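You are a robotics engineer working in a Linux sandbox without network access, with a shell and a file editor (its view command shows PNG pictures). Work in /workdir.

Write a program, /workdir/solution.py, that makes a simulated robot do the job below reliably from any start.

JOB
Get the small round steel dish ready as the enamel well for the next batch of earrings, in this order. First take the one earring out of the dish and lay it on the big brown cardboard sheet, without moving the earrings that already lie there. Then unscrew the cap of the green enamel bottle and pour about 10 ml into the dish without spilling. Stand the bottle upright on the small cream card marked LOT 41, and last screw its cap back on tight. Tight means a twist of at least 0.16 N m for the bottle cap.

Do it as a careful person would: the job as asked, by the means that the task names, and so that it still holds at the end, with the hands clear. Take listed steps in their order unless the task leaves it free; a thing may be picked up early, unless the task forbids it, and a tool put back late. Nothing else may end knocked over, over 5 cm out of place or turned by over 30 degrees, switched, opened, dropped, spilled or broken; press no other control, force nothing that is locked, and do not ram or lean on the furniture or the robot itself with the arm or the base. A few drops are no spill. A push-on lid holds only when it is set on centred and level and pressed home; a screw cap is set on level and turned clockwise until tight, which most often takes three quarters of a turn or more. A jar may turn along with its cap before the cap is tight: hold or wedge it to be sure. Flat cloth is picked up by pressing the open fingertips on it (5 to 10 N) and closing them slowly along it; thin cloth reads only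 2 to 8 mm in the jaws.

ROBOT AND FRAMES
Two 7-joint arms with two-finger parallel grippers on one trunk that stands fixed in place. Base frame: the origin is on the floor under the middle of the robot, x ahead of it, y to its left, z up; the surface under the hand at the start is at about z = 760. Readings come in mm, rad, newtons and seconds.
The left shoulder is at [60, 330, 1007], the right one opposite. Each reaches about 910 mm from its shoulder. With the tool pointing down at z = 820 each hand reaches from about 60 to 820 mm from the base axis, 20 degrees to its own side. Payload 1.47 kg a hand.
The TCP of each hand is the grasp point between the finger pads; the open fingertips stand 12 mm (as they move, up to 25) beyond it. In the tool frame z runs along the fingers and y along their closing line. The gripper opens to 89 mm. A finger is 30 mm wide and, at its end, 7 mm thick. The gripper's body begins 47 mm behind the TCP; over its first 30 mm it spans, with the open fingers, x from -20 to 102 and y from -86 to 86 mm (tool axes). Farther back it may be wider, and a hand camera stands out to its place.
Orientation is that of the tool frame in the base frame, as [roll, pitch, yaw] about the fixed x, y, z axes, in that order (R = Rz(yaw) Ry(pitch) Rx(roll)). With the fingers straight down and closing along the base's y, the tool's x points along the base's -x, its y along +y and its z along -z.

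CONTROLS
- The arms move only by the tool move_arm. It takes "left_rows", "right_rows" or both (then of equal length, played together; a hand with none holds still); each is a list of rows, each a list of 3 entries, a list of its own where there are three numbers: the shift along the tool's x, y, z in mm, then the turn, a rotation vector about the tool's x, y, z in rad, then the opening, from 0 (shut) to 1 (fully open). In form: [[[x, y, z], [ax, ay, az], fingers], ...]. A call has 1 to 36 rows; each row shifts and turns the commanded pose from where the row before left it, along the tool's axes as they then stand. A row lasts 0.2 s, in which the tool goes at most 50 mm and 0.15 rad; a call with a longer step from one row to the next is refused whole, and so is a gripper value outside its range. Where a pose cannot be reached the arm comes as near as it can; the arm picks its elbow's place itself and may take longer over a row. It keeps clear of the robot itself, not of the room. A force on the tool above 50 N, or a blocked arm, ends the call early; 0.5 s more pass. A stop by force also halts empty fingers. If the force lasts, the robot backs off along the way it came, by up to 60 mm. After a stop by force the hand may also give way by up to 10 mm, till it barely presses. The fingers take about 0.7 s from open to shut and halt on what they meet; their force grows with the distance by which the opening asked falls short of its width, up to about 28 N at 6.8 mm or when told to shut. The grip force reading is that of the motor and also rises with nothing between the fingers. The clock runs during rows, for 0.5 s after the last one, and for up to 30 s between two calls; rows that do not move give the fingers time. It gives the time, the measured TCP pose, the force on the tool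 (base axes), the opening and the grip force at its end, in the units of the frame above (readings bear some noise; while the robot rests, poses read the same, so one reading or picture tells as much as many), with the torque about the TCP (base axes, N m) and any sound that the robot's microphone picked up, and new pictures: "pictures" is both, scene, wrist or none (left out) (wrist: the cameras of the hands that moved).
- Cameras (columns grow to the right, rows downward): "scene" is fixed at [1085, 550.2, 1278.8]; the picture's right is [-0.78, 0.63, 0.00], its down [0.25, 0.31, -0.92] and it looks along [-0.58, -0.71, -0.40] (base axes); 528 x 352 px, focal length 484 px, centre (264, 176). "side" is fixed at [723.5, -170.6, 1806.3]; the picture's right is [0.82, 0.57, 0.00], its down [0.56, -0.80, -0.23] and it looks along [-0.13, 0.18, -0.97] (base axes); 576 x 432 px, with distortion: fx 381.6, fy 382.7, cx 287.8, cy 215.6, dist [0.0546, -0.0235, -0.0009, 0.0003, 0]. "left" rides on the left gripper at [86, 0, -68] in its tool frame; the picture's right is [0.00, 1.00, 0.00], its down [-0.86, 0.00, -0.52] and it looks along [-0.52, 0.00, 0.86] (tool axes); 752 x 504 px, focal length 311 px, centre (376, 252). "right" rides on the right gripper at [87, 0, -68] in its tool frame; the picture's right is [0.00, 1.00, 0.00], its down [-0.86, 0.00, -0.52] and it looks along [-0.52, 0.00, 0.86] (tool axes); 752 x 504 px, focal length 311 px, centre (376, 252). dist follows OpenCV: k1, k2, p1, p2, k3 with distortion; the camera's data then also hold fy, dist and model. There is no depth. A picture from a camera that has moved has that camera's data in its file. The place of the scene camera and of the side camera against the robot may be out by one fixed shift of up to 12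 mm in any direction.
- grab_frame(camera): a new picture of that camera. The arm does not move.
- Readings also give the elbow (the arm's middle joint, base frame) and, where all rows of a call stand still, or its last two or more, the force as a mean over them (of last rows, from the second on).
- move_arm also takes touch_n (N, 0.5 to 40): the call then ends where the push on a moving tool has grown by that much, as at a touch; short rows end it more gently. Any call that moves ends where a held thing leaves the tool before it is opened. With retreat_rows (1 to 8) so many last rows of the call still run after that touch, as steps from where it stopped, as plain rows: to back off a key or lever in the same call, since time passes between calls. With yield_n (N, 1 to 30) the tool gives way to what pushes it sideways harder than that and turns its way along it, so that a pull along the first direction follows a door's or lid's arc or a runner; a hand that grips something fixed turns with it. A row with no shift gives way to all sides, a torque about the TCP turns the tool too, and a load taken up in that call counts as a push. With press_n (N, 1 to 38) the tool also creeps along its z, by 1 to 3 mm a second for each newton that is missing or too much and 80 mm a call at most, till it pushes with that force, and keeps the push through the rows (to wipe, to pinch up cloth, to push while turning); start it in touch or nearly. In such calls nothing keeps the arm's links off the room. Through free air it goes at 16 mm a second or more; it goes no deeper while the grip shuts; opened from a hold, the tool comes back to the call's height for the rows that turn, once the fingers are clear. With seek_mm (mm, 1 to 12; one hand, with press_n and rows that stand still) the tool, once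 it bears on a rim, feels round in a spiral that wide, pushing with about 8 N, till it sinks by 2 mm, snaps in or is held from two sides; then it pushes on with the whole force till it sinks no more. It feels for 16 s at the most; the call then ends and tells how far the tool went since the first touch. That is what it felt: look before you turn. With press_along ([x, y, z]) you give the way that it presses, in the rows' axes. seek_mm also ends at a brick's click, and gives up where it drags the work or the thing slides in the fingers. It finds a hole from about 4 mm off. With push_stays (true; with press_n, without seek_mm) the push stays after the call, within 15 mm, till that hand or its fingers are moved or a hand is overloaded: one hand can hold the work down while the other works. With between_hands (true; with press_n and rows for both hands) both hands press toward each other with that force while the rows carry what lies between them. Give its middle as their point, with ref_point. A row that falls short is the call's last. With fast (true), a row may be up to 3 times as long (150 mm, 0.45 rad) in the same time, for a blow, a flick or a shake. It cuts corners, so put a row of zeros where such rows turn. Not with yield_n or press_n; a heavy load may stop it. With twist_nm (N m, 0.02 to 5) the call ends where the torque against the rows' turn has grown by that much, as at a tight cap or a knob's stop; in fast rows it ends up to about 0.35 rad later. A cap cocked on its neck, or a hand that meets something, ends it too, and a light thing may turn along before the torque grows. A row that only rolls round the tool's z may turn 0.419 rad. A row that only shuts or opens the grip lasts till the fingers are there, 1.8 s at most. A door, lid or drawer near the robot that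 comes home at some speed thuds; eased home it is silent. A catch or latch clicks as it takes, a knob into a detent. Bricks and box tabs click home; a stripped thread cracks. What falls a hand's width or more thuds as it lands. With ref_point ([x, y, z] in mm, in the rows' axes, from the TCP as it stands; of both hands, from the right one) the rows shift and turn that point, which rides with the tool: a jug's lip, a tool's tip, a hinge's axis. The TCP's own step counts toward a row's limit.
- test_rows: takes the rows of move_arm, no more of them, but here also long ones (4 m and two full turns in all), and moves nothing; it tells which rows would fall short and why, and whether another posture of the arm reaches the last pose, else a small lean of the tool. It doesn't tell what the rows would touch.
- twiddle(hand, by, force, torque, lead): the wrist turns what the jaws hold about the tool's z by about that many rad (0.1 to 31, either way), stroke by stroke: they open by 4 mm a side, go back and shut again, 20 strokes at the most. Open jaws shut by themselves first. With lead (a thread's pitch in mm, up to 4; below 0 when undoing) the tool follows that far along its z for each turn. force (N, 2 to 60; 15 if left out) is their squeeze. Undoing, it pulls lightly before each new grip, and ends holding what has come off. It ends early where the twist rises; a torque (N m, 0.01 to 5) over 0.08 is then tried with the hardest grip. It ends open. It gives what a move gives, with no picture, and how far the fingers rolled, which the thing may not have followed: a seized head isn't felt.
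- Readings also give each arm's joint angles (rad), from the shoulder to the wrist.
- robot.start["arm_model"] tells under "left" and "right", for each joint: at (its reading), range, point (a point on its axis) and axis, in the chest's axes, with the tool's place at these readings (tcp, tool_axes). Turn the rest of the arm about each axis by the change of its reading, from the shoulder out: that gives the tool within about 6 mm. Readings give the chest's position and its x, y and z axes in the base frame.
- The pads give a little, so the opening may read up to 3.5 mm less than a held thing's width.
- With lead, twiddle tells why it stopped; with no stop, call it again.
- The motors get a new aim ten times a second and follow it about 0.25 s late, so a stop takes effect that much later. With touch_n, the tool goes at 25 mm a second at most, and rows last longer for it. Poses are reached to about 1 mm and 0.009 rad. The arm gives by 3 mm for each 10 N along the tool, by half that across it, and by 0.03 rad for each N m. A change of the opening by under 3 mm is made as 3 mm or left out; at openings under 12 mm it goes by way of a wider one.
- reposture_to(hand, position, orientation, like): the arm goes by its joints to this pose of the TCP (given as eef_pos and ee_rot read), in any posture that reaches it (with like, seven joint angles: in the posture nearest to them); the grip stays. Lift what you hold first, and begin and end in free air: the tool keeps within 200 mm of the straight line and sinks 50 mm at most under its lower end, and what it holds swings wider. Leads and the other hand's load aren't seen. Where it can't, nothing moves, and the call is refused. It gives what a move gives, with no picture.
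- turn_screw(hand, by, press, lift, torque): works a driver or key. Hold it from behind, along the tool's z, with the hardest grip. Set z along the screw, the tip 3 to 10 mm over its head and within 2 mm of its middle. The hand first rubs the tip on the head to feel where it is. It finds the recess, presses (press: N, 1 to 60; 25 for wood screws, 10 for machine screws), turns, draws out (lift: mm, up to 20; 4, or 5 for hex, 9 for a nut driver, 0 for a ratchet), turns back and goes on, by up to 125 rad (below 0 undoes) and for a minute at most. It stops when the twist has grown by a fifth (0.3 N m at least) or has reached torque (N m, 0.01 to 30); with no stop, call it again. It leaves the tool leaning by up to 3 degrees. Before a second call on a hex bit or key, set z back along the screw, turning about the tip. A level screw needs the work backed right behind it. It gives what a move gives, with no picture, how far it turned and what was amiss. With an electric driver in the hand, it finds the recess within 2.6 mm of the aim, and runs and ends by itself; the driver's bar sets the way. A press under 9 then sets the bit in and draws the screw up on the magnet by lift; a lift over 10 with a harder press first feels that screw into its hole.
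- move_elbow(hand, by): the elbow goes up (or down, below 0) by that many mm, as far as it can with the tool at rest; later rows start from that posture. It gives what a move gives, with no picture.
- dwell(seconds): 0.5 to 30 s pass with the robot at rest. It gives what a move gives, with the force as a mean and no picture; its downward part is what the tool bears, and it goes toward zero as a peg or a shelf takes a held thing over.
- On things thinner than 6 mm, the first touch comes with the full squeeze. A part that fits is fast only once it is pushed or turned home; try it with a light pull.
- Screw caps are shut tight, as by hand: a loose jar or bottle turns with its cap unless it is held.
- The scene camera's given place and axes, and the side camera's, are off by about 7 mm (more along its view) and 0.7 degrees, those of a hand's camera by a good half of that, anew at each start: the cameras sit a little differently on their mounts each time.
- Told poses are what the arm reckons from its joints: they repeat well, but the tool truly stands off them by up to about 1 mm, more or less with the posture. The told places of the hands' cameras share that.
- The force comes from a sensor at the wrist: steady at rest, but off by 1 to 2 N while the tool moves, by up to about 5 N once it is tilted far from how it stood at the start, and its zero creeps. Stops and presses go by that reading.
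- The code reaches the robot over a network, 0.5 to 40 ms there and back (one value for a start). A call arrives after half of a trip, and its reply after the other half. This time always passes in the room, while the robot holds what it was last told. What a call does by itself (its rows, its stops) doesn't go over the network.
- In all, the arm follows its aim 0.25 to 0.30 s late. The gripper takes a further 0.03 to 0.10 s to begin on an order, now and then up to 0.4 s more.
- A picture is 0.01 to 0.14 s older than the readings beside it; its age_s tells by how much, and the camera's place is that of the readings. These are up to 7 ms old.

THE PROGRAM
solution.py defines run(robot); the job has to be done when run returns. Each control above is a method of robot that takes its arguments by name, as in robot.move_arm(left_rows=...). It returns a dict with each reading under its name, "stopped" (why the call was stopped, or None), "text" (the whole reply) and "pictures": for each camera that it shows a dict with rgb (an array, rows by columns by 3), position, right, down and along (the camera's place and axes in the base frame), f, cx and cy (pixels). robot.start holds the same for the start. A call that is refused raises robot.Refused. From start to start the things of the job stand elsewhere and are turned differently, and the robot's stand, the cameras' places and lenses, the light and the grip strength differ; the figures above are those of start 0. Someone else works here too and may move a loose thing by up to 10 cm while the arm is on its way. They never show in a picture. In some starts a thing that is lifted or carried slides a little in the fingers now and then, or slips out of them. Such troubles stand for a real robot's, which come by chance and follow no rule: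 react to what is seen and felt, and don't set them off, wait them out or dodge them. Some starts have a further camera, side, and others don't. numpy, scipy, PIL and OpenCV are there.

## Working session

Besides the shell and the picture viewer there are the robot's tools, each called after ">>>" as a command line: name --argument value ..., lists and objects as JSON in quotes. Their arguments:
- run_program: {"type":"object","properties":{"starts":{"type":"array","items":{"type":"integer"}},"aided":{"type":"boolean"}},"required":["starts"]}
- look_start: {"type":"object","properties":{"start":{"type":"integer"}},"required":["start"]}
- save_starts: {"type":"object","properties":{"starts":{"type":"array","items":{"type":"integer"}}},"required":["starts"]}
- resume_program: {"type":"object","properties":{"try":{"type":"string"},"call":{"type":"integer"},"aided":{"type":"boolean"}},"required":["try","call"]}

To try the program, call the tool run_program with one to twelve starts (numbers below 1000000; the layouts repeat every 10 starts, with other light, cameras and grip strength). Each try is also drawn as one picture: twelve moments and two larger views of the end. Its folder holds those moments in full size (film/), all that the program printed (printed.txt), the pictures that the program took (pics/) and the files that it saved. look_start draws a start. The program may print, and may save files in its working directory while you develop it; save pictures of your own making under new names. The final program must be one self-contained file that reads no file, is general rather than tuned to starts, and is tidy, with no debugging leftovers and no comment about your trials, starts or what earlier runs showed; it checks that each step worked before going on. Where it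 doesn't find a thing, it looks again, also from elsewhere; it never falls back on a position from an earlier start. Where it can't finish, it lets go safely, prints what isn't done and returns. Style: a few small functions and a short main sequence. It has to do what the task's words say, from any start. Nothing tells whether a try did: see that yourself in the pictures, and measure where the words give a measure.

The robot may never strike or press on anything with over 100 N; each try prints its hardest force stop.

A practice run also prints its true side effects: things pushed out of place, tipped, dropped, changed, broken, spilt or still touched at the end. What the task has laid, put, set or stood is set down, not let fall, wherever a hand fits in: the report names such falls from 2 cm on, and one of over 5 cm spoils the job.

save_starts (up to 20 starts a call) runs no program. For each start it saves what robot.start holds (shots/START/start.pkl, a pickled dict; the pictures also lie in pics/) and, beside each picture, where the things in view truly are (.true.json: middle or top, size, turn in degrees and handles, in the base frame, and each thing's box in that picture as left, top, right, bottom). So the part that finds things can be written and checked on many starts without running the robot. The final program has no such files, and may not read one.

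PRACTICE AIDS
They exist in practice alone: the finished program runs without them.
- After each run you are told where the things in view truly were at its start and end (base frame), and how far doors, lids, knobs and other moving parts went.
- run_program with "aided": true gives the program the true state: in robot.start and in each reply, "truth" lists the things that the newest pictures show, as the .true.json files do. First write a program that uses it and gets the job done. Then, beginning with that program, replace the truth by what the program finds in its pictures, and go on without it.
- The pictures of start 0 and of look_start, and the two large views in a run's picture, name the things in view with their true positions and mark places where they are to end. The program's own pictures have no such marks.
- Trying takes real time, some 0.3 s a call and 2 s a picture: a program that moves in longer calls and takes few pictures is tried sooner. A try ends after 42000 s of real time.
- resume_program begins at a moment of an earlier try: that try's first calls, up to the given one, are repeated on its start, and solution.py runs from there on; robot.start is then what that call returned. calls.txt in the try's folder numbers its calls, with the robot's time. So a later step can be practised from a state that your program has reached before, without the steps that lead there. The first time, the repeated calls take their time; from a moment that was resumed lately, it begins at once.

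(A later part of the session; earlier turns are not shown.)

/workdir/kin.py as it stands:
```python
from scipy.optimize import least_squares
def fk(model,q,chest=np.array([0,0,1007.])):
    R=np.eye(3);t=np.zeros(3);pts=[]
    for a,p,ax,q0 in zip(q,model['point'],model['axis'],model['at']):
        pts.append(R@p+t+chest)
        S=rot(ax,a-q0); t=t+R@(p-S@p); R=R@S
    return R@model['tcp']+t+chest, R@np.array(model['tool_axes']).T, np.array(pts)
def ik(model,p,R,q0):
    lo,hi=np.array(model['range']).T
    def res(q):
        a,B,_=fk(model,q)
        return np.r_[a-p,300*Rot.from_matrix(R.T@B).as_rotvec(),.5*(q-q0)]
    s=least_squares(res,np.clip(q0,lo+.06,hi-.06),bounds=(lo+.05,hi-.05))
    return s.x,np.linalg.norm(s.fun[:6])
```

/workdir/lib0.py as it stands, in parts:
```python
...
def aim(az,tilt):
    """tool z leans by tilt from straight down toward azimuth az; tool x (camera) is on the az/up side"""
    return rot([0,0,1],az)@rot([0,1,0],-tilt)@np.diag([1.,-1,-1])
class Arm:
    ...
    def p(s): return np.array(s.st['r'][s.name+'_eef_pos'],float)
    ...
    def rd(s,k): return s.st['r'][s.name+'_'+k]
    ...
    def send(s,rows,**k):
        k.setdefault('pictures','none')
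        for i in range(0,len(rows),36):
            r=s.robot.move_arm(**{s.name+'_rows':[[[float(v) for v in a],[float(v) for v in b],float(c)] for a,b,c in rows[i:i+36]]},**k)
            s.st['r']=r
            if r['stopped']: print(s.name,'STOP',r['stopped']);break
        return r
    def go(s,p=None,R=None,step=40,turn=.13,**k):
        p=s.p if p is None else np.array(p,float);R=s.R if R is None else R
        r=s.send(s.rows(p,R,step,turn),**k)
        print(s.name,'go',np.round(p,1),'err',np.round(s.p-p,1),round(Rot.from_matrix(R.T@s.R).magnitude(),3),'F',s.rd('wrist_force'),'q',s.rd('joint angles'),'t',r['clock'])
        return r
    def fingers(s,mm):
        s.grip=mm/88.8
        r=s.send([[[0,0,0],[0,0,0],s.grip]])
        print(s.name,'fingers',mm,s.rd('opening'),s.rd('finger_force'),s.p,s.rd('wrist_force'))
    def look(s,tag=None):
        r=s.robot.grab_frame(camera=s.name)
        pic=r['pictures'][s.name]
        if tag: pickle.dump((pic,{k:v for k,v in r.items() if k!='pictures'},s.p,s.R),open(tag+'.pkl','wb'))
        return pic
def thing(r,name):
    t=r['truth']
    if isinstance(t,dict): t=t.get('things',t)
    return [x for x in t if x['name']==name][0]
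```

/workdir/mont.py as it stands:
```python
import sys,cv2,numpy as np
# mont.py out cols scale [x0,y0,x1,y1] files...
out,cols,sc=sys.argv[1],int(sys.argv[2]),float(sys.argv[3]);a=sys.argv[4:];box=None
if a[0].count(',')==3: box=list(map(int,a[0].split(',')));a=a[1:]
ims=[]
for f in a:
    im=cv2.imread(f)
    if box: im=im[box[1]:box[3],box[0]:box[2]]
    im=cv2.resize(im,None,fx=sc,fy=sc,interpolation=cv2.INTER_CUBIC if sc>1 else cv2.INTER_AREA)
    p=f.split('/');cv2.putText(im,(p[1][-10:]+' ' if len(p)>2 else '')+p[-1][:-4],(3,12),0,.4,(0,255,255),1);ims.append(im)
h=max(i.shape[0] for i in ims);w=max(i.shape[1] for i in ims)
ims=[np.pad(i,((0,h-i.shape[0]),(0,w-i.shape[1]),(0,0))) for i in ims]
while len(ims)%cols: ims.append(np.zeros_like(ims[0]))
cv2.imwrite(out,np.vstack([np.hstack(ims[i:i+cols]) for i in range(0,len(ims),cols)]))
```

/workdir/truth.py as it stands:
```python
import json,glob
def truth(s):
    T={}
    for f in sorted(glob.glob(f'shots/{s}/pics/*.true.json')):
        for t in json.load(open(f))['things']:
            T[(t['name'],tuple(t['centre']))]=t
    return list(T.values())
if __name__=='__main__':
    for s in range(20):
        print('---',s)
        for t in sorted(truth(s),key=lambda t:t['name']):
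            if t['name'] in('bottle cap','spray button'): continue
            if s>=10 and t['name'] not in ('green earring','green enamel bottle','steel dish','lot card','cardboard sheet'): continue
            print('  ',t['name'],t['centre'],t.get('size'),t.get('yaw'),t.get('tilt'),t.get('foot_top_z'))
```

>>> run_program --starts '[0]' --aided true

```text
start 0: the program ran to its end; ended at 62 s after 44 calls; force stops 0; side effects: none; picture: runs/003_start0/film.png
truly, at the start (base frame, mm): green earring middle [590.0, -61.0, 769.0], turned 90.0 degrees; cardboard sheet middle [758.0, -184.0, 762.0], turned 90.0 degrees; green enamel bottle middle [639.0, 145.0, 806.0], turned -72.0 degrees; steel dish middle [590.0, -60.0, 774.0], turned 90.0 degrees; lot card middle [480.0, 20.0, 760.0], turned 90.0 degrees; bottle cap middle [515.0, 330.0, 852.0], turned 90.0 degrees; bottle cap middle [570.0, 275.0, 852.0], turned 90.0 degrees; bottle cap middle [639.0, 145.0, 848.0], turned -72.0 degrees; black enamel bottle middle [515.0, 330.0, 808.0], turned 90.0 degrees; yellow enamel bottle middle [570.0, 275.0, 808.0], turned 90.0 degrees; bottle cap middle [575.0, 385.0, 852.0], turned 90.0 degrees; bottle cap middle [510.0, 450.0, 864.0], turned -90.0 degrees; spray button middle [685.0, 86.0, 861.0], slid to -0.0 (shut 0.0, open 5.0); white enamel bottle middle [575.0, 385.0, 808.0], turned 90.0 degrees; hardener bottle middle [510.0, 450.0, 814.0], turned -90.0 degrees; thinner spray bottle middle [685.0, 86.0, 805.0], turned 30.0 degrees
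truly, at the end (base frame, mm): green earring middle [587.0, -64.0, 769.0], turned 75.0 degrees; cardboard sheet middle [758.0, -195.0, 762.0], turned 91.0 degrees; green enamel bottle middle [639.0, 145.0, 806.0], turned -72.0 degrees; steel dish middle [591.0, -57.0, 774.0], turned 90.0 degrees; lot card middle [480.0, 20.0, 760.0], turned 90.0 degrees; spray button middle [685.0, 86.0, 861.0], slid to -0.0 (shut 0.0, open 5.0); bottle cap middle [639.0, 145.0, 848.0], turned -72.0 degrees; red earring middle [713.0, -35.0, 762.0], turned -101.0 degrees; red earring middle [712.0, -34.0, 768.0], turned -22.0 degrees; thinner spray bottle middle [685.0, 86.0, 805.0], turned 30.0 degrees; toothpick middle [721.0, 54.0, 761.0], turned 117.0 degrees; black-dotted earring middle [775.0, -140.0, 765.0], turned 92.0 degrees; bottle cap middle [570.0, 275.0, 852.0], turned 90.0 degrees; cigarette butt middle [575.0, -441.0, 767.0], turned -20.0 degrees; bottle cap middle [742.0, 125.0, 837.0], turned 90.0 degrees; yellow enamel bottle middle [570.0, 275.0, 808.0], turned 90.0 degrees
truly, parts that move: spray button slides from 0 (shut) to 5 (open) mm: -0 at the start, -0 to -0 on the way, -0 at the end
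ht_elbow: [260.1, -240.3, 1208.0]
chest position: [-0.3, 0.1, 1007.0]
chest axes: [[1.0, 0.0, 0.0002], [0.0, 1.0, 0.0], [-0.0002, 0.0, 1.0]]
fingers rolled: 0.0
strokes: 0
stopped: the jaws are shut, and hold nothing
[{'name': 'green earring', 'centre': [587.0, -64.0, 769.0], 'size': [15.0, 17.0, 6.0], 'yaw': 75.0, 'tilt': 14, 'foot_top_z': [764.0, 774.0]}, {'name': 'cardboard sheet', 'centre': [758.0, -195.0, 762.0], 'size': [257.0, 213.0, 3.0], 'yaw': 91.0, 'tilt': 0, 'foot_top_z': [760.0, 764.0]}, {'name': 'green enamel bottle', 'centre': [639.0, 145.0, 806.0], 'size': [33.0, 33.0, 92.0], 'yaw': -72.0, 'tilt': 0, 'foot_top_z': [760.0, 852.0]}, {'name': 'steel dish', 'centre': [591.0, -57.0, 774.0], 'size': [84.0, 82.0, 27.0], 'yaw': 90.0, 'tilt': 0, 'foot_top_z': [760.0, 787.0]}, {'name': 'lot card', 'centre': [480.0, 20.0, 760.0], 'size': [90.0, 130.0, 1.0], 'yaw': 90.0, 'tilt': 0, 'foot_top_z': [760.0, 761.0]}, {'name': 'spray button', 'centre': [685.0, 86.0, 861.0], 'moves': 'slides', 'axis': [0.0, 0.0, -1.0], 'now': -0.0, 'shut_open': [0.0, 5.0]}, {'name': 'bottle cap', 'centre': [639.0, 145.0, 848.0], 'size': [27.0, 27.0, 15.0], 'yaw': -72.0, 'tilt': 0, 'foot_top_z': [840.0, 855.0]}, {'name': 'red earring', 'centre': [713.0, -35.0, 762.0], 'size': [15.0, 17.0, 6.0], 'yaw': -101.0, 'tilt': 167, 'foot_top_z': [757.0, 767.0]}, {'name': 'red earring', 'centre': [712.0, -34.0, 768.0], 'size': [15.0, 17.0, 6.0], 'yaw': -22.0, 'tilt': 162, 'foot_top_z': [762.0, 775.0]}, {'name': 'thinner spray bottle', 'centre': [685.0, 86.0, 805.0], 'size': [27.0, 27.0, 90.0], 'yaw': 30.0, 'tilt': 0, 'foot_top_z': [760.0, 850.0]}, {'name': 'toothpick', 'centre': [721.0, 54.0, 761.0], 'size': [53.0, 2.0, 2.0], 'yaw': 117.0, 'tilt': 0, 'foot_top_z': [760.0, 762.0]}, {'name': 'black-dotted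 earring', 'centre': [775.0, -140.0, 765.0], 'size': [15.0, 17.0, 6.0], 'yaw': 92.0, 'tilt': 14, 'foot_top_z': [761.0, 770.0]}, {'name': 'bottle cap', 'centre': [570.0, 275.0, 852.0], 'size': [27.0, 27.0, 15.0], 'yaw': 90.0, 'tilt': 0, 'foot_top_z': [844.0, 859.0]}, {'name': 'cigarette butt', 'centre': [575.0, -441.0, 767.0], 'size': [24.0, 8.0, 6.0], 'yaw': -20.0, 'tilt': 0, 'foot_top_z': [764.0, 770.0]}, {'name': 'bottle cap', 'centre': [742.0, 125.0, 837.0], 'size': [27.0, 27.0, 15.0], 'yaw': 90.0, 'tilt': 0, 'foot_top_z': [829.0, 844.0]}, {'name': 'yellow enamel bottle', 'centre': [570.0, 275.0, 808.0], 'size': [32.0, 32.0, 96.0], 'yaw': 90.0, 'tilt': 0, 'foot_top_z': [760.0, 856.0]}]
```

```bash
cd /workdir; grep -E '^(left|right) (go|fing|STOP)' runs/003_start0/printed.txt | cut -c1-220; cat runs/003_start0/calls.txt | tr '\n' ';'
```

```text
right go [590. -61. 815.] err [ 0.8 -0.9  1. ] 0.005 F [0.3, 0.0, 0.4] q [0.906, 0.663, -0.536, 1.66, 0.4, 0.934, -2.916] t 2.6
right STOP stopped in row 14 (right hand): the force on the tool changed by as much as was asked; the commanded pose now lies on the row's line, as far along as the tool got
right go [590. -61. 780.] err [-0.1  1.  12.6] 0.004 F [-0.2, 0.0, 0.6] q [0.89, 0.696, -0.506, 1.672, 0.414, 0.885, -2.923] t 6.0
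right go [589.9 -60.  793.1] err [-0.2 -0.2 -0.5] 0.009 F [0.0, 0.0, 0.3] q [0.888, 0.689, -0.503, 1.682, 0.417, 0.871, -2.936] t 6.8
right fingers 0 0.0 21.8 [591.2 -58.8 797.6] [-0.5, 0.3, 6.3]
right STOP stopped in row 3 (right hand): the held thing left the tool; the commanded pose is now the measured one
right go [590. -61. 840.] err [ -0.4  -0.7 -23.2] 0.004 F [-0.1, -0.1, 0.1] q [0.894, 0.651, -0.517, 1.669, 0.384, 0.927, -2.908] t 9.0
right go [ 700. -200.  815.] err [-0.2  0.9 -0.4] 0.003 F [0.2, 0.3, -0.3] q [0.379, 0.81, -0.258, 1.326, 0.216, 1.037, -3.054] t 11.3
right STOP stopped in row 17 (right hand): the force on the tool changed by as much as was asked; the commanded pose now lies on the row's line, as far along as the tool got
right go [ 700. -200.  780.] err [ 0.4 -1.   7.9] 0.007 F [-0.3, -0.2, 0.6] q [0.288, 0.833, -0.129, 1.349, 0.119, 0.965, -3.014] t 15.2
right fingers 24 24.1 0.1 [ 700.3 -201.   788.9] [0.4, 0.5, 1.7]
right go [ 700. -200.  850.] err [-1.  -0.6 -2.2] 0.005 F [-0.1, 0.1, -0.7] q [0.29, 0.747, -0.127, 1.316, 0.093, 1.082, -2.988] t 17.1
right go [ 420. -250.  950.] err [0.8 0.9 1.9] 0.005 F [-0.2, -0.2, -0.2] q [0.506, -0.333, -0.267, 2.412, -0.096, 1.051, -1.269] t 20.3
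right go [ 420. -220.  900.] err [ 0.  -0.1  0.7] 0.007 F [-0.2, 0.2, 0.2] q [0.469, 0.476, -0.883, 2.375, 1.347, 1.951, -2.813] t 23.3
left go [ 550.  200. 1000.] err [-36.6  -3.7  22.2] 0.455 F [0.1, -0.1, -0.1] q [2.587, -1.663, -0.763, 1.763, -1.497, 2.382, -3.056] t 26.7
left go [619. 145. 950.] err [-105.3   51.3   71.1] 2.101 F [0.1, 0.0, -0.2] q [2.585, -1.665, -0.764, 1.765, -1.497, 2.382, -3.056] t 28.3
left go [639. 145. 852.] err [-125.4   51.2  169.2] 2.101 F [0.1, 0.1, -0.2] q [2.585, -1.665, -0.764, 1.765, -1.497, 2.382, -3.056] t 29.1
left fingers 0 0.0 19.1 [ 513.6  196.3 1021.2] [0.2, 0.2, -0.4]
left go [639. 145. 900.] err [-123.5   50.8  119.1] 0.002 F [0.3, -0.1, 0.1] q [2.66, -1.735, -0.684, 1.763, -1.585, 2.47, -3.06] t 31.0
left go [ 420. -100.  900.] err [ 94.8 295.  118.1] 1.627 F [0.3, 0.2, -0.1] q [2.66, -1.737, -0.686, 1.766, -1.585, 2.47, -3.056] t 31.8
left go [ 420. -100.  862.] err [ 92.2 290.4 154.2] 1.609 F [0.4, 0.3, 0.1] q [2.663, -1.737, -0.695, 1.778, -1.585, 2.466, -3.061] t 32.6
left go [ 420. -100.  845.] err [ 68.7 239.2 113.7] 1.437 F [0.3, 0.1, 0.0] q [2.737, -1.716, -0.892, 1.785, -1.557, 2.44, -3.065] t 48.6
left fingers 50 50.1 0.1 [488.7 139.2 958.8] [0.2, 0.2, 0.0]
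left go [ 488.7  139.2 1038.8] err [-0.9  1.  -1.9] 0.013 F [0.0, -0.3, -0.1] q [2.876, -1.595, -0.731, 1.59, -1.548, 2.592, -3.058] t 50.9
right go [ 420. -200.  805.] err [0.3 0.5 2. ] 0.009 F [-0.5, 0.7, 7.1] q [0.398, 0.77, -0.712, 2.302, 1.487, 1.967, -2.997] t 52.0
right go [ 420. -108.  805.] err [-0.7 -2.5  0.6] 0.027 F [-1.0, -4.9, 9.8] q [0.562, 0.677, -0.613, 2.377, 1.676, 1.81, -2.934] t 54.0
right fingers 0 0.0 23.4 [ 419.6 -110.5  805.8] [-1.2, -4.8, 10.1]
left go [ 420. -100.  930.] err [17.1 66.9 32.6] 0.102 F [0.1, -0.2, -0.2] q [3.061, -1.642, -0.958, 1.669, -1.583, 2.232, -3.06] t 57.2
left go [ 420. -100.  866.] err [ 9.5 45.6 64.6] 0.082 F [0.3, 0.3, 0.0] q [3.06, -1.667, -1.035, 1.7, -1.604, 2.147, -3.054] t 58.7
left fingers 0 0.0 17.6 [429.3 -54.4 930.6] [0.2, -0.1, 0.0]
1 2.6 s move_arm;2 6.0 s move_arm;3 6.8 s move_arm;4 7.9 s move_arm;5 9.0 s move_arm;6 9.0 s grab_frame;7 11.3 s move_arm;8 15.2 s move_arm;9 16.2 s move_arm;10 17.1 s move_arm;11 17.1 s grab_frame;12 20.3 s move_arm;13 23.3 s move_arm;14 26.7 s move_arm;15 28.3 s move_arm;16 29.1 s move_arm;17 29.1 s grab_frame;18 30.2 s move_arm;19 31.0 s move_arm;20 31.0 s grab_frame;21 31.8 s move_arm;22 32.6 s move_arm;23 40.5 s move_arm;24 41.3 s move_arm;25 43.2 s move_arm;26 47.4 s move_arm;27 48.6 s move_arm;28 49.7 s move_arm;29 50.9 s move_arm;30 52.0 s move_arm;31 52.0 s grab_frame;32 54.0 s move_arm;33 55.4 s move_arm;34 55.4 s grab_frame;35 57.2 s move_arm;36 57.2 s grab_frame;37 58.7 s move_arm;38 59.9 s move_arm;39 59.9 s grab_frame;40 59.9 s grab_frame;41 62.0 s twiddle;42 62.0 s grab_frame;43 62.0 s grab_frame;44 62.1 s grab_frame;
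```

View /workdir/runs/003_start0/film.png

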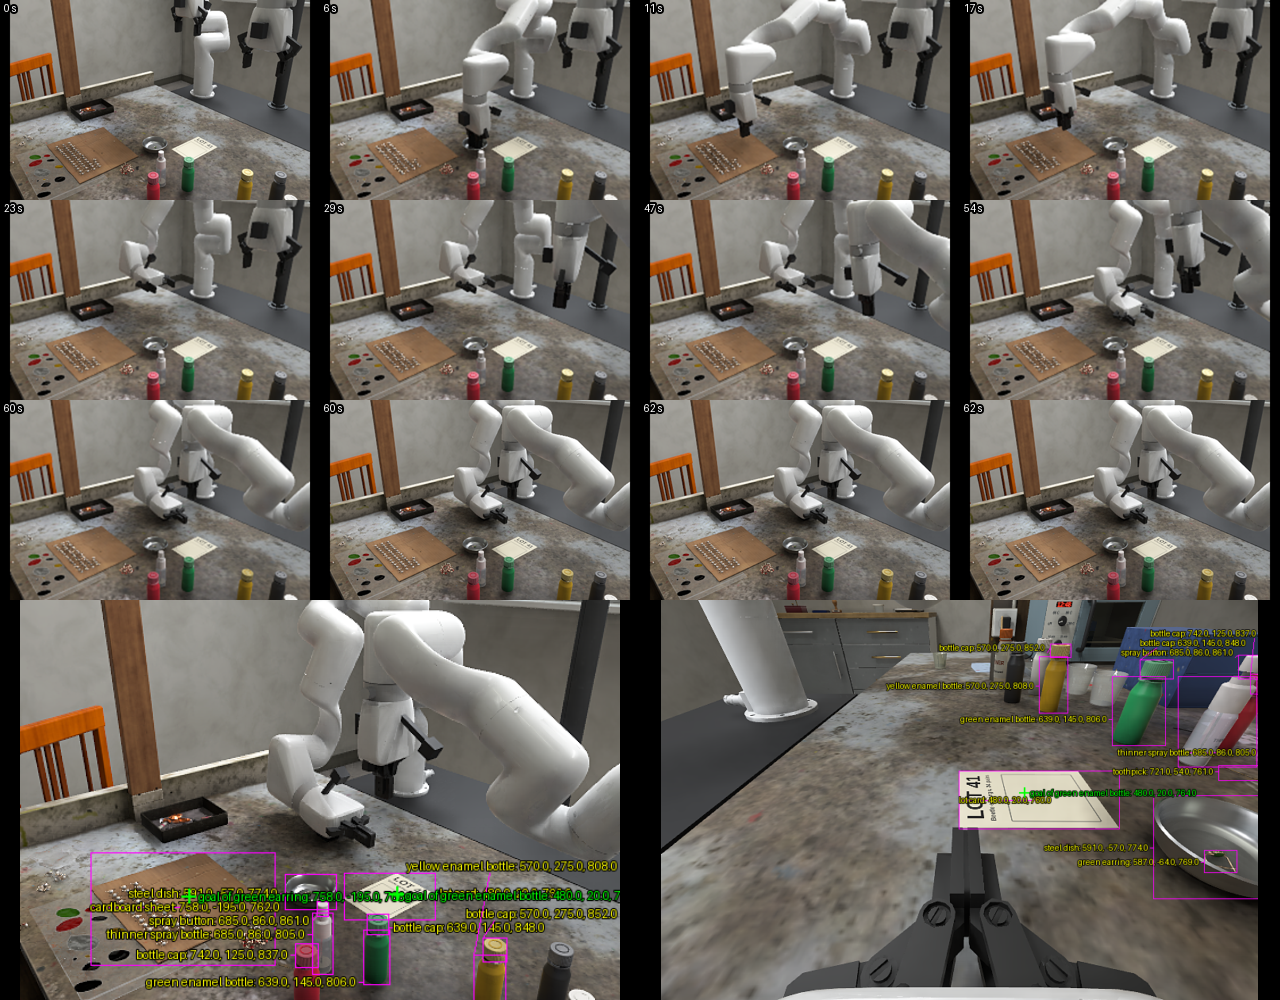

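```bash
cd /workdir; cat > e3.py <<'E'
def run(robot):
    st={'r':robot.start};r_=np.radians
    L,R=Arm(robot,'left',st),Arm(robot,'right',st)
    D=aim(r_(90),0)
    e=np.array(thing(robot.start,'green earring')['centre'])
    R.grip=26/88.8
    R.go([e[0],e[1],830],D);R.look('c0')
    R.go([e[0],e[1],800],D)
    R.go([e[0],e[1],780],D,step=1,touch_n=1.5)
    for o in (22,18,14,10):
        R.grip=o/88.8
        r=R.send([[[0,0,0],[0,0,0],R.grip]]*3,press_n=1.5);print(o,R.p,R.rd('opening'),R.rd('finger_force'),R.rd('wrist_force'))
    R.look('c1')
    R.go([e[0],e[1],840],D,step=10); R.look('b1'); print(R.rd('opening'),R.rd('finger_force'))
    R.go([700,-200,815],D,step=20); R.look('b1b')
    R.go([700,-200,780],D,step=1,touch_n=1)
    R.go(R.p+[0,0,1.5]);
    R.fingers(26);R.go([700,-200,850],D); R.look('b2')
    R.grip=1
    R.go([420,-250,950],aim(r_(90),0))
    R.grip=.4
    for t in (88,84,80,75,70):
        R.go([420,-120,850],aim(r_(90),r_(t)))
        R.go([420,-120,830],aim(r_(90),r_(t)))
        R.go([420,-120,770],aim(r_(90),r_(t)),step=3,touch_n=2);print(R.rd('moment'))
        R.go([420,-120,850],aim(r_(90),r_(t)))
    L.go([450,200,1000],aim(r_(270),0));L.go([450,200,1000],aim(r_(360),0));L.go([450,200,1000],aim(r_(90),0))
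    L.go([420,100,900],aim(r_(90),0));R.look('c5')
    L.go([420,-100,1100],aim(r_(90),0));L.look('c6')
E
cat lib0.py e3.py > solution.py
```

```text
(no output)
```

>>> run_program --starts '[0]' --aided true

```text
start 0: the program ran to its end; ended at 72 s after 46 calls; force stops 1, the hardest at 50 N; side effects: none; picture: runs/004_start0/film.png
truly, at the start (base frame, mm): green earring middle [590.0, -61.0, 769.0], turned 90.0 degrees; cardboard sheet middle [758.0, -184.0, 762.0], turned 90.0 degrees; green enamel bottle middle [639.0, 145.0, 806.0], turned -72.0 degrees; steel dish middle [590.0, -60.0, 774.0], turned 90.0 degrees; lot card middle [480.0, 20.0, 760.0], turned 90.0 degrees; bottle cap middle [515.0, 330.0, 852.0], turned 90.0 degrees; bottle cap middle [570.0, 275.0, 852.0], turned 90.0 degrees; bottle cap middle [639.0, 145.0, 848.0], turned -72.0 degrees; black enamel bottle middle [515.0, 330.0, 808.0], turned 90.0 degrees; yellow enamel bottle middle [570.0, 275.0, 808.0], turned 90.0 degrees; bottle cap middle [575.0, 385.0, 852.0], turned 90.0 degrees; bottle cap middle [510.0, 450.0, 864.0], turned -90.0 degrees; spray button middle [685.0, 86.0, 861.0], slid to -0.0 (shut 0.0, open 5.0); white enamel bottle middle [575.0, 385.0, 808.0], turned 90.0 degrees; hardener bottle middle [510.0, 450.0, 814.0], turned -90.0 degrees; thinner spray bottle middle [685.0, 86.0, 805.0], turned 30.0 degrees
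truly, at the end (base frame, mm): green earring middle [589.0, -60.0, 769.0], turned 62.0 degrees; cardboard sheet middle [758.0, -184.0, 762.0], turned 90.0 degrees; green enamel bottle middle [639.0, 145.0, 806.0], turned -72.0 degrees; steel dish middle [594.0, -60.0, 774.0], turned 89.0 degrees; lot card middle [480.0, 20.0, 760.0], turned 90.0 degrees; red earring middle [713.0, -35.0, 762.0], turned -101.0 degrees; red earring middle [713.0, -25.0, 772.0], turned -55.0 degrees; red earring middle [712.0, -34.0, 768.0], turned -22.0 degrees; red earring middle [715.0, -26.0, 769.0], turned -87.0 degrees; red earring middle [712.0, -23.0, 762.0], turned 94.0 degrees; red earring middle [716.0, -27.0, 764.0], turned -7.0 degrees; red earring middle [717.0, -12.0, 765.0], turned 136.0 degrees; red earring middle [722.0, -35.0, 766.0], turned -50.0 degrees; red earring middle [726.0, -39.0, 771.0], turned 82.0 degrees; red earring middle [726.0, -18.0, 770.0], turned -125.0 degrees; red earring middle [726.0, -34.0, 769.0], turned 25.0 degrees
truly, parts that move: spray button slides from 0 (shut) to 5 (open) mm: -0 at the start, -0 to -0 on the way, -0 at the end
 on the row's line, as far along as the tool got
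right go [ 420. -120.  770.] err [ 0.4 -1.  29.6] 0.008 F [-0.2, -0.1, 0.5] q [1.899, -1.162, -2.035, 2.475, 0.653, 0.569, -2.48] t 45.1
[-0.08, -0.01, 0.01]
right go [ 420. -120.  850.] err [-0.8  0.9  0.3] 0.005 F [-0.3, 0.4, -0.1] q [1.798, -1.084, -1.881, 2.546, 0.695, 0.574, -2.391] t 46.1
right go [ 420. -120.  850.] err [ 0.9 -0.6 -0.2] 0.004 F [0.1, 0.3, -0.5] q [1.805, -1.009, -1.843, 2.555, 0.691, 0.55, -2.339] t 46.8
right go [ 420. -120.  830.] err [-0.6  0.1 -0.4] 0.007 F [-0.4, 0.4, -0.3] q [1.847, -1.033, -1.902, 2.546, 0.703, 0.522, -2.389] t 47.6
right STOP stopped in row 15 (right hand): the force on the tool changed by as much as was asked; the commanded pose now lies on the row's line, as far along as the tool got
right go [ 420. -120.  770.] err [-0.5  1.2 22. ] 0.005 F [-0.1, 0.2, -0.2] q [1.915, -1.124, -2.011, 2.505, 0.658, 0.485, -2.454] t 51.0
[0.01, -0.04, 0.02]
right go [ 420. -120.  850.] err [-0.8 -0.6  0. ] 0.009 F [-0.1, 0.4, -0.2] q [1.796, -1.009, -1.834, 2.566, 0.682, 0.538, -2.335] t 52.0
right go [ 420. -120.  850.] err [ 0.7 -0.1  0.5] 0.004 F [-0.3, 0.4, -0.1] q [1.805, -0.935, -1.791, 2.576, 0.686, 0.508, -2.274] t 52.8
right go [ 420. -120.  830.] err [-0.4  0.6 -0.7] 0.005 F [-0.3, 0.5, -0.2] q [1.855, -0.969, -1.861, 2.564, 0.7, 0.48, -2.337] t 53.5
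right STOP stopped in row 17 (right hand): the force on the tool changed by as much as was asked; the commanded pose now lies on the row's line, as far along as the tool got
right go [ 420. -120.  770.] err [-0.3  0.  13.4] 0.005 F [-0.5, 0.1, 0.4] q [1.943, -1.073, -1.997, 2.522, 0.651, 0.421, -2.409] t 57.5
[-0.05, -0.04, -0.04]
right go [ 420. -120.  850.] err [ 0.3 -0.6  0.2] 0.009 F [0.2, 0.4, 0.0] q [1.796, -0.946, -1.785, 2.583, 0.675, 0.494, -2.276] t 58.5
left go [ 450.  200. 1000.] err [-0.1 -0.1  0.5] 0.006 F [0.0, 0.1, -0.1] q [0.456, -0.216, -0.124, 2.171, -0.024, 1.187, -1.225] t 61.6
left go [ 450.  200. 1000.] err [-0.1  0.   0.5] 0.005 F [-0.2, -0.2, -0.2] q [0.295, -0.215, 0.026, 2.171, 0.002, 1.187, 0.318] t 64.8
left go [ 450.  200. 1000.] err [-0.1  0.4  0.5] 0.007 F [-0.2, 0.3, 0.0] q [0.134, -0.222, 0.171, 2.176, 0.044, 1.182, 1.861] t 68.0
left go [420. 100. 900.] err [-0.1 -0.4 -0.8] 0.003 F [0.2, 0.1, -0.3] q [0.234, -0.054, 0.333, 2.304, 0.023, 0.89, 2.122] t 69.3
left go [ 420. -100. 1100.] err [-1.2  0.  -1.5] 0.003 F [0.0, 0.0, -0.3] q [0.51, 0.353, 0.49, 1.248, -0.162, 1.583, 2.545] t 71.5
```

```bash
cd /workdir; head -42 runs/004_start0/printed.txt | cut -c1-170 | sed 's/the force on the tool changed.*//'; ls runs/004_start0/pics/*right.png;  python3 mont.py v/a.png 3 2.4 280,180,480,380 runs/004_start0/pics/00[1-9]_right.png runs/004_start0/pics/01*_right.png
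```

```text
right go [590. -61. 830.] err [ 0.  -1.1 -0.7] 0.008 F [0.0, -0.3, -0.6] q [0.904, 0.637, -0.536, 1.655, 0.379, 0.96, -1.333] t 3.4
right go [590. -61. 800.] err [1.  0.8 0.9] 0.004 F [0.1, -0.7, -0.9] q [0.887, 0.681, -0.504, 1.67, 0.405, 0.892, -1.351] t 4.2
right STOP stopped in row 11 (right hand): 
right go [590. -61. 780.] err [ 1.1  0.6 12.5] 0.004 F [-0.2, 0.2, 0.3] q [0.88, 0.693, -0.496, 1.674, 0.41, 0.876, -1.354] t 6.9
22 [590.7 -60.  792.6] 22.0 0.0 [0.2, -0.2, 2.1]
18 [590.8 -60.3 792.7] 17.9 0.0 [-0.4, 0.3, 0.7]
right STOP stopped in row 3 (right hand): the held thing left the tool; the commanded pose is now the measured one
14 [590.9 -60.6 792.9] 15.2 2.1 [0.1, 0.0, 0.3]
right STOP stopped in row 1 (right hand): the force on the tool passed its limit at 50 N (the readings are from after the stop); the commanded pose is now the measured on
10 [592.  -60.3 794.6] 8.1 0.5 [-0.1, -0.4, 1.8]
right go [590. -61. 840.] err [-0.8 -0.8 -0.5] 0.007 F [-0.1, 0.1, 0.1] q [0.897, 0.607, -0.52, 1.665, 0.349, 0.958, -1.319] t 13.3
10.0 0.1
right go [ 700. -200.  815.] err [ 0.1  0.6 -1.4] 0.005 F [-0.2, -0.1, -0.1] q [0.527, 0.857, -0.487, 1.318, 0.419, 1.068, -1.592] t 15.7
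right STOP stopped in row 28 (right hand): 
right go [ 700. -200.  780.] err [0.  0.  8.8] 0.003 F [-0.3, 0.0, 0.5] q [0.52, 0.888, -0.469, 1.333, 0.426, 1.019, -1.595] t 21.8
right go [ 700.  -200.   790.3] err [-0.3 -0.2 -0.6] 0.0 F [-0.2, 0.1, -0.2] q [0.52, 0.887, -0.469, 1.333, 0.426, 1.021, -1.595] t 22.6
right fingers 26 26.0 0.0 [ 700.  -199.9  790.9] [-0.2, 0.0, 0.2]
right go [ 700. -200.  850.] err [-0.5 -0.2 -0.3] 0.003 F [-0.3, -0.1, -0.4] q [0.518, 0.805, -0.482, 1.295, 0.379, 1.133, -1.567] t 24.5
right go [ 420. -250.  950.] err [1.3 2.5 0.6] 0.006 F [0.0, 0.0, -0.1] q [0.838, -0.37, -0.562, 2.402, -0.227, 1.073, -1.155] t 27.5
right go [ 420. -120.  850.] err [ 0.   0.1 -0.7] 0.008 F [-0.5, 0.4, 0.3] q [1.81, -1.182, -1.967, 2.498, 0.709, 0.672, -2.489] t 30.6
right go [ 420. -120.  830.] err [ 0.1 -0.1  0.9] 0.009 F [-0.2, 0.1, 0.0] q [1.848, -1.204, -2.018, 2.466, 0.677, 0.675, -2.499] t 31.4
right STOP stopped in row 9 (right hand): 
right go [ 420. -120.  770.] err [-0.3 -0.2 41.3] 0.007 F [-0.7, -0.6, 1.2] q [1.869, -1.246, -2.065, 2.447, 0.658, 0.66, -2.525] t 33.6
[-0.15, -0.04, -0.07]
right go [ 420. -120.  850.] err [ 0.4 -0.8  0.3] 0.004 F [0.0, 0.1, -0.1] q [1.803, -1.194, -1.963, 2.498, 0.684, 0.667, -2.466] t 35.2
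right go [ 420. -120.  850.] err [-0.2 -0.3 -0.2] 0.008 F [-0.4, 0.3, -0.2] q [1.801, -1.136, -1.923, 2.524, 0.688, 0.621, -2.435] t 36.0
right go [ 420. -120.  830.] err [-0.4  0.2 -0.7] 0.002 F [0.0, 0.1, -0.1] q [1.843, -1.162, -1.986, 2.494, 0.688, 0.623, -2.478] t 36.9
right STOP stopped in row 10 (right hand): 
right go [ 420. -120.  770.] err [ 0.1  0.4 36.1] 0.001 F [0.0, 0.1, -0.1] q [1.88, -1.21, -2.047, 2.463, 0.654, 0.609, -2.506] t 39.4
[0.0, -0.02, 0.03]
right go [ 420. -120.  850.] err [0.1 0.  0.1] 0.001 F [-0.3, 0.5, 0.1] q [1.801, -1.14, -1.923, 2.52, 0.686, 0.621, -2.428] t 40.4
right go [ 420. -120.  850.] err [-0.4  0.2  0. ] 0.008 F [-0.2, 0.1, 0.0] q [1.799, -1.086, -1.888, 2.541, 0.693, 0.585, -2.389] t 41.1
right go [ 420. -120.  830.] err [ 0.3 -0.5  0.1] 0.003 F [-0.1, 0.0, -0.1] q [1.845, -1.103, -1.95, 2.517, 0.696, 0.581, -2.443] t 42.1
right STOP stopped in row 13 (right hand): 
right go [ 420. -120.  770.] err [ 0.4 -1.  29.6] 0.008 F [-0.2, -0.1, 0.5] q [1.899, -1.162, -2.035, 2.475, 0.653, 0.569, -2.48] t 45.1
[-0.08, -0.01, 0.01]
right go [ 420. -120.  850.] err [-0.8  0.9  0.3] 0.005 F [-0.3, 0.4, -0.1] q [1.798, -1.084, -1.881, 2.546, 0.695, 0.574, -2.391] t 46.1
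right go [ 420. -120.  850.] err [ 0.9 -0.6 -0.2] 0.004 F [0.1, 0.3, -0.5] q [1.805, -1.009, -1.843, 2.555, 0.691, 0.55, -2.339] t 46.8
right go [ 420. -120.  830.] err [-0.6  0.1 -0.4] 0.007 F [-0.4, 0.4, -0.3] q [1.847, -1.033, -1.902, 2.546, 0.703, 0.522, -2.389] t 47.6
right STOP stopped in row 15 (right hand): 
right go [ 420. -120.  770.] err [-0.5  1.2 22. ] 0.005 F [-0.1, 0.2, -0.2] q [1.915, -1.124, -2.011, 2.505, 0.658, 0.485, -2.454] t 51.0
[0.01, -0.04, 0.02]
runs/004_start0/pics/000_right.png
runs/004_start0/pics/002_right.png
runs/004_start0/pics/010_right.png
runs/004_start0/pics/013_right.png
runs/004_start0/pics/015_right.png
runs/004_start0/pics/021_right.png
runs/004_start0/pics/054_right.png
```

View /workdir/v/a.png

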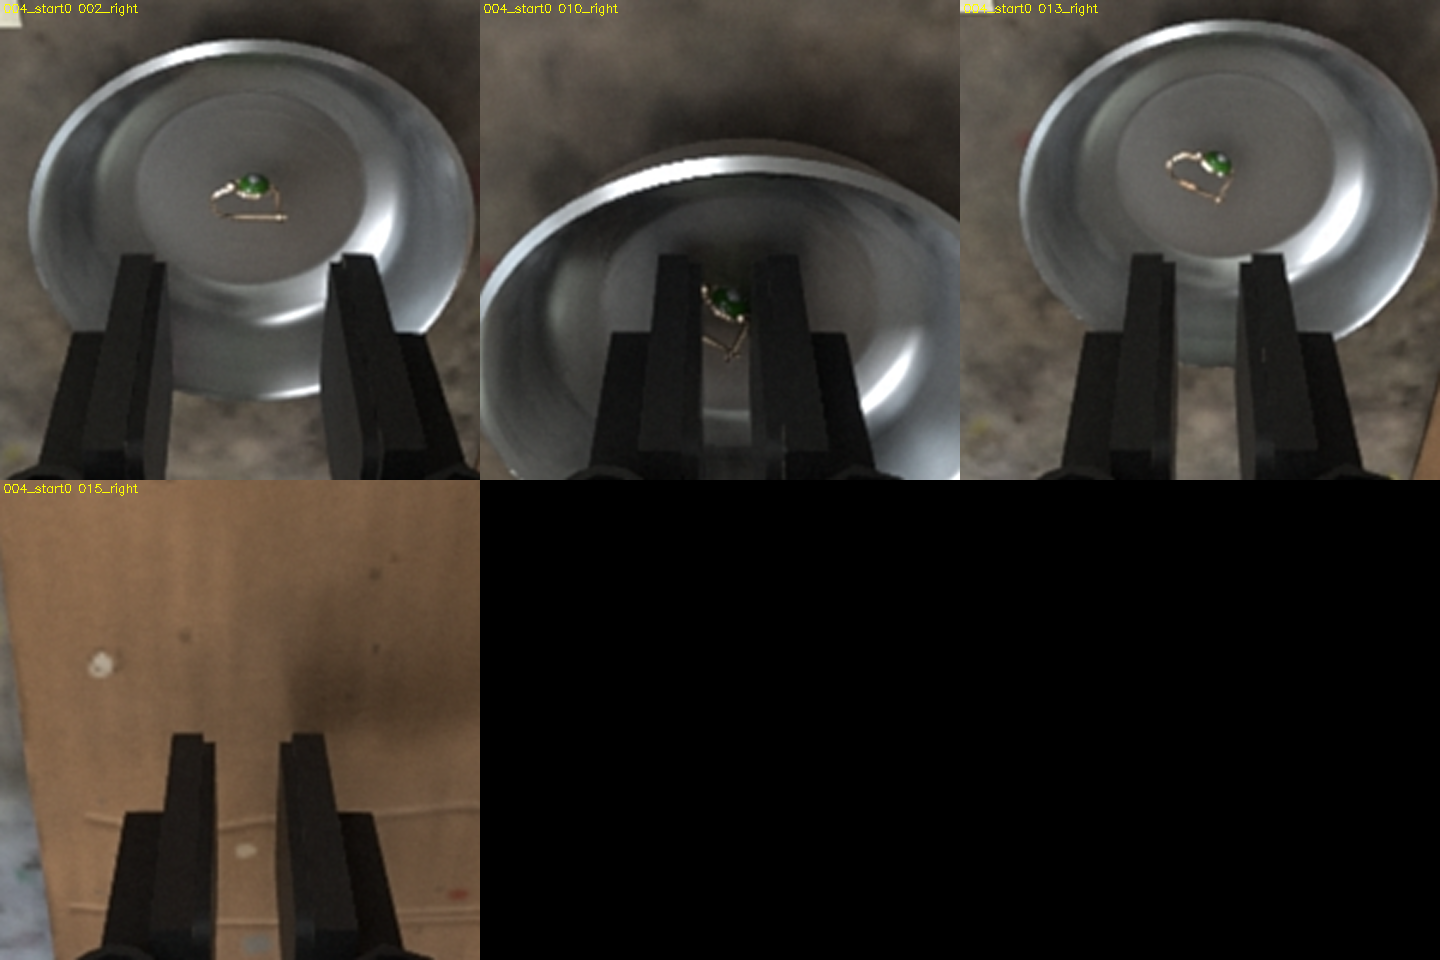

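```bash
cd /workdir
sed -i "s/^        print(s.name,'go'/        if VERB: print(s.name,'go'/; s/^        print(s.name,'fingers'/        if VERB: print(s.name,'fingers'/; s/print(s.name,'STOP',r\['stopped'\]);break/(VERB or 'as much as was asked' not in r['stopped']) and print(s.name,'STOP',r['stopped'][:90]);break/" lib0.py; sed -i '2a VERB=True' lib0.py
cat > e4.py <<'E'
VERB=False
def run(robot):
    st={'r':robot.start};r_=np.radians
    L,R=Arm(robot,'left',st),Arm(robot,'right',st)
    def tr(): 
        t=robot.grab_frame(camera='right');return thing(t,'green earring'),thing(t,'steel dish')
    R.grip=24/88.8
    R.go([590,-60,840],aim(r_(180),0))
    V=[('across',3,0,0),('across',6,0,0),('along',0,2.5,0),('along',0,1.5,0),('along',3,0,0),('across',0,3.5,0)]*3
    for n,(d,press,hov,op) in enumerate(V):
        e,di=tr();c=np.array(e['centre']);dc=np.array(di['centre'])
        if np.linalg.norm((c-dc)[:2])>25: print('lost',e);break
        az=(e['yaw']+(90 if d=='across' else 0)-1)%180+1
        D=aim(r_(az),0)
        R.grip=24/88.8
        R.go([c[0],c[1],800],D)
        R.go([c[0],c[1],785],D,step=1.5,touch_n=1.5);z0=R.p[2]
        if press:
            R.send([[[0,0,0],[0,0,0],R.grip]]*3,press_n=press)
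            R.grip=op/88.8
            R.send([[[0,0,0],[0,0,0],R.grip]],press_n=press)
        else:
            R.go(R.p+[0,0,hov]);R.fingers(op)
        s1=(round(R.p[2]-z0,1),R.rd('opening'),R.rd('finger_force'),R.rd('wrist_force'))
        R.go([c[0],c[1],830],D,step=10)
        e2,_=tr()
        held=e2['centre'][2]>785
        print(n,d,press,hov,'off',(c-dc)[:2],e['yaw'],e['tilt'],'z0',z0,s1,'->',R.rd('opening'),'HELD' if held else 'no',e2['centre'],e2['yaw'],e2['tilt'])
        if held:
            o=R.p[:2]-np.array(e2['centre'][:2])
            R.go([dc[0]+o[0],dc[1]+o[1],797],D);R.fingers(24);R.go([dc[0],dc[1],835],D)
        else: R.fingers(24)
E
cat lib0.py e4.py > solution.py
```

```text
(no output)
```

>>> run_program --starts '[0]' --aided true

```text
start 0: the program ran to its end; ended at 170 s after 173 calls; force stops 0; side effects: none; picture: runs/005_start0/film.png
truly, at the start (base frame, mm): green earring middle [590.0, -61.0, 769.0], turned 90.0 degrees; cardboard sheet middle [758.0, -184.0, 762.0], turned 90.0 degrees; green enamel bottle middle [639.0, 145.0, 806.0], turned -72.0 degrees; steel dish middle [590.0, -60.0, 774.0], turned 90.0 degrees; lot card middle [480.0, 20.0, 760.0], turned 90.0 degrees; bottle cap middle [515.0, 330.0, 852.0], turned 90.0 degrees; bottle cap middle [570.0, 275.0, 852.0], turned 90.0 degrees; bottle cap middle [639.0, 145.0, 848.0], turned -72.0 degrees; black enamel bottle middle [515.0, 330.0, 808.0], turned 90.0 degrees; yellow enamel bottle middle [570.0, 275.0, 808.0], turned 90.0 degrees; bottle cap middle [575.0, 385.0, 852.0], turned 90.0 degrees; bottle cap middle [510.0, 450.0, 864.0], turned -90.0 degrees; spray button middle [685.0, 86.0, 861.0], slid to -0.0 (shut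 0.0, open 5.0); white enamel bottle middle [575.0, 385.0, 808.0], turned 90.0 degrees; hardener bottle middle [510.0, 450.0, 814.0], turned -90.0 degrees; thinner spray bottle middle [685.0, 86.0, 805.0], turned 30.0 degrees
truly, at the end (base frame, mm): green earring middle [608.0, -58.0, 774.0], turned -123.0 degrees; cardboard sheet middle [758.0, -184.0, 762.0], turned 90.0 degrees; green enamel bottle middle [639.0, 145.0, 806.0], turned -72.0 degrees; steel dish middle [608.0, -58.0, 774.0], turned 97.0 degrees; lot card middle [480.0, 20.0, 760.0], turned 90.0 degrees; red earring middle [713.0, -25.0, 772.0], turned -55.0 degrees; red earring middle [712.0, -34.0, 768.0], turned -22.0 degrees; red earring middle [713.0, -35.0, 762.0], turned -101.0 degrees; red earring middle [715.0, -26.0, 769.0], turned -87.0 degrees; red earring middle [712.0, -23.0, 762.0], turned 94.0 degrees; red earring middle [716.0, -27.0, 764.0], turned -7.0 degrees; red earring middle [726.0, -39.0, 771.0], turned 82.0 degrees; red earring middle [717.0, -12.0, 765.0], turned 136.0 degrees; red earring middle [722.0, -35.0, 766.0], turned -50.0 degrees; red earring middle [726.0, -18.0, 770.0], turned -125.0 degrees; red earring middle [726.0, -34.0, 769.0], turned 25.0 degrees
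truly, parts that move: spray button slides from 0 (shut) to 5 (open) mm: -0 at the start, -0 to -0 on the way, -0 at the end
6 z0 792.5 (np.float64(0.4), 6.0, 26.3, [1.5, 1.1, 4.9]) -> 6.0 HELD [593.0, -63.0, 807.0] -148.0 103
right STOP stopped in row 1 (right hand): the held thing left the tool; the commanded pose is now the
2 along 0 2.5 off [1. 0.] -103.0 166 z0 792.7 (np.float64(5.1), 0.0, 22.6, [-0.2, 0.1, 0.8]) -> 0.0 no [600.0, -55.0, 769.0] -108.0 166
3 along 0 1.5 off [1. 2.] -108.0 166 z0 792.7 (np.float64(4.9), 0.0, 22.5, [-0.5, -0.1, 6.1]) -> 0.0 no [605.0, -64.0, 769.0] 166.0 166
right STOP stopped in row 3 (right hand): the held thing left the tool; the commanded pose is now the
4 along 3 0 off [ 6. -6.] 166.0 166 z0 792.5 (np.float64(6.0), 5.6, 26.6, [2.4, -0.8, 7.5]) -> 0.0 no [595.0, -67.0, 769.0] -23.0 166
5 across 0 3.5 off [ -4. -12.] -23.0 166 z0 793.9 (np.float64(3.8), 0.0, 22.7, [-0.1, 0.2, 0.5]) -> 0.0 no [589.0, -70.0, 769.0] -27.0 166
6 across 3 0 off [ -9. -10.] -27.0 166 z0 792.7 (np.float64(3.5), 4.8, 26.5, [0.8, 0.2, 6.6]) -> 4.8 HELD [585.0, -62.0, 800.0] -41.0 26
7 across 6 0 off [1. 2.] -32.0 14 z0 792.6 (np.float64(-0.3), 6.0, 26.9, [-0.8, 0.8, 5.8]) -> 6.0 HELD [595.0, -61.0, 807.0] 49.0 88
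8 along 0 2.5 off [ 5. -4.] -129.0 90 z0 792.5 (np.float64(3.9), 0.8, 23.6, [-0.6, -0.1, 3.2]) -> 0.8 HELD [600.0, -71.0, 807.0] -131.0 90
9 along 0 1.5 off [1. 3.] -129.0 90 z0 792.5 (np.float64(3.7), 0.8, 24.0, [0.1, 0.2, 3.5]) -> 0.8 HELD [595.0, -63.0, 806.0] -134.0 90
10 along 3 0 off [ 0. -1.] -129.0 90 z0 792.5 (np.float64(0.1), 6.0, 27.3, [-0.8, -0.5, 2.8]) -> 6.0 HELD [596.0, -65.0, 811.0] -62.0 89
11 across 0 3.5 off [0. 0.] 146.0 90 z0 792.7 (np.float64(3.8), 0.8, 23.4, [-0.3, 0.3, 1.5]) -> 0.8 HELD [597.0, -65.0, 808.0] 172.0 90
12 across 3 0 off [-1.  0.] -123.0 90 z0 792.6 (np.float64(0.0), 16.8, 27.8, [-0.4, 0.0, 2.7]) -> 16.8 HELD [596.0, -65.0, 810.0] -128.0 90
13 across 6 0 off [1. 0.] -125.0 90 z0 792.6 (np.float64(-0.2), 15.2, 28.2, [-0.4, -0.8, 6.0]) -> 15.2 HELD [599.0, -62.0, 808.0] -126.0 90
14 along 0 2.5 off [-3. -2.] -125.0 90 z0 792.5 (np.float64(5.0), 0.8, 23.1, [0.9, -0.1, 4.4]) -> 0.8 HELD [598.0, -61.0, 804.0] -124.0 90
15 along 0 1.5 off [1. 1.] -125.0 90 z0 792.7 (np.float64(3.1), 0.8, 23.8, [0.2, -0.2, 2.7]) -> 0.8 HELD [603.0, -57.0, 807.0] -111.0 90
16 along 3 0 off [ 0. -1.] -124.0 90 z0 792.7 (np.float64(-0.6), 6.0, 26.7, [-0.1, 0.1, 3.3]) -> 6.0 HELD [604.0, -58.0, 811.0] -168.0 90
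17 across 0 3.5 off [-3.  1.] 146.0 90 z0 792.8 (np.float64(3.2), 0.8, 23.6, [0.1, 0.2, 0.0]) -> 0.8 HELD [604.0, -56.0, 809.0] -165.0 90
```

```bash
cd /workdir; head -5 runs/005_start0/printed.txt | cut -c1-200; ls runs/005_start0/pics/*right.png | wc -l; python3 mont.py v/a.png 6 1.6 300,200,450,360 $(ls runs/005_start0/pics/*right.png | sed -n 2,25p)
```

```text
0 across 3 0 off [ 0. -1.] 90.0 14 z0 792.5 (np.float64(-0.3), 6.0, 27.3, [-0.3, 0.2, 3.6]) -> 6.0 HELD [577.0, -60.0, 815.0] -163.0 98
1 across 6 0 off [-2. -9.] -113.0 166 z0 792.5 (np.float64(0.4), 6.0, 26.3, [1.5, 1.1, 4.9]) -> 6.0 HELD [593.0, -63.0, 807.0] -148.0 103
right STOP stopped in row 1 (right hand): the held thing left the tool; the commanded pose is now the
2 along 0 2.5 off [1. 0.] -103.0 166 z0 792.7 (np.float64(5.1), 0.0, 22.6, [-0.2, 0.1, 0.8]) -> 0.0 no [600.0, -55.0, 769.0] -108.0 166
3 along 0 1.5 off [1. 2.] -108.0 166 z0 792.7 (np.float64(4.9), 0.0, 22.5, [-0.5, -0.1, 6.1]) -> 0.0 no [605.0, -64.0, 769.0] 166.0 166
37
```

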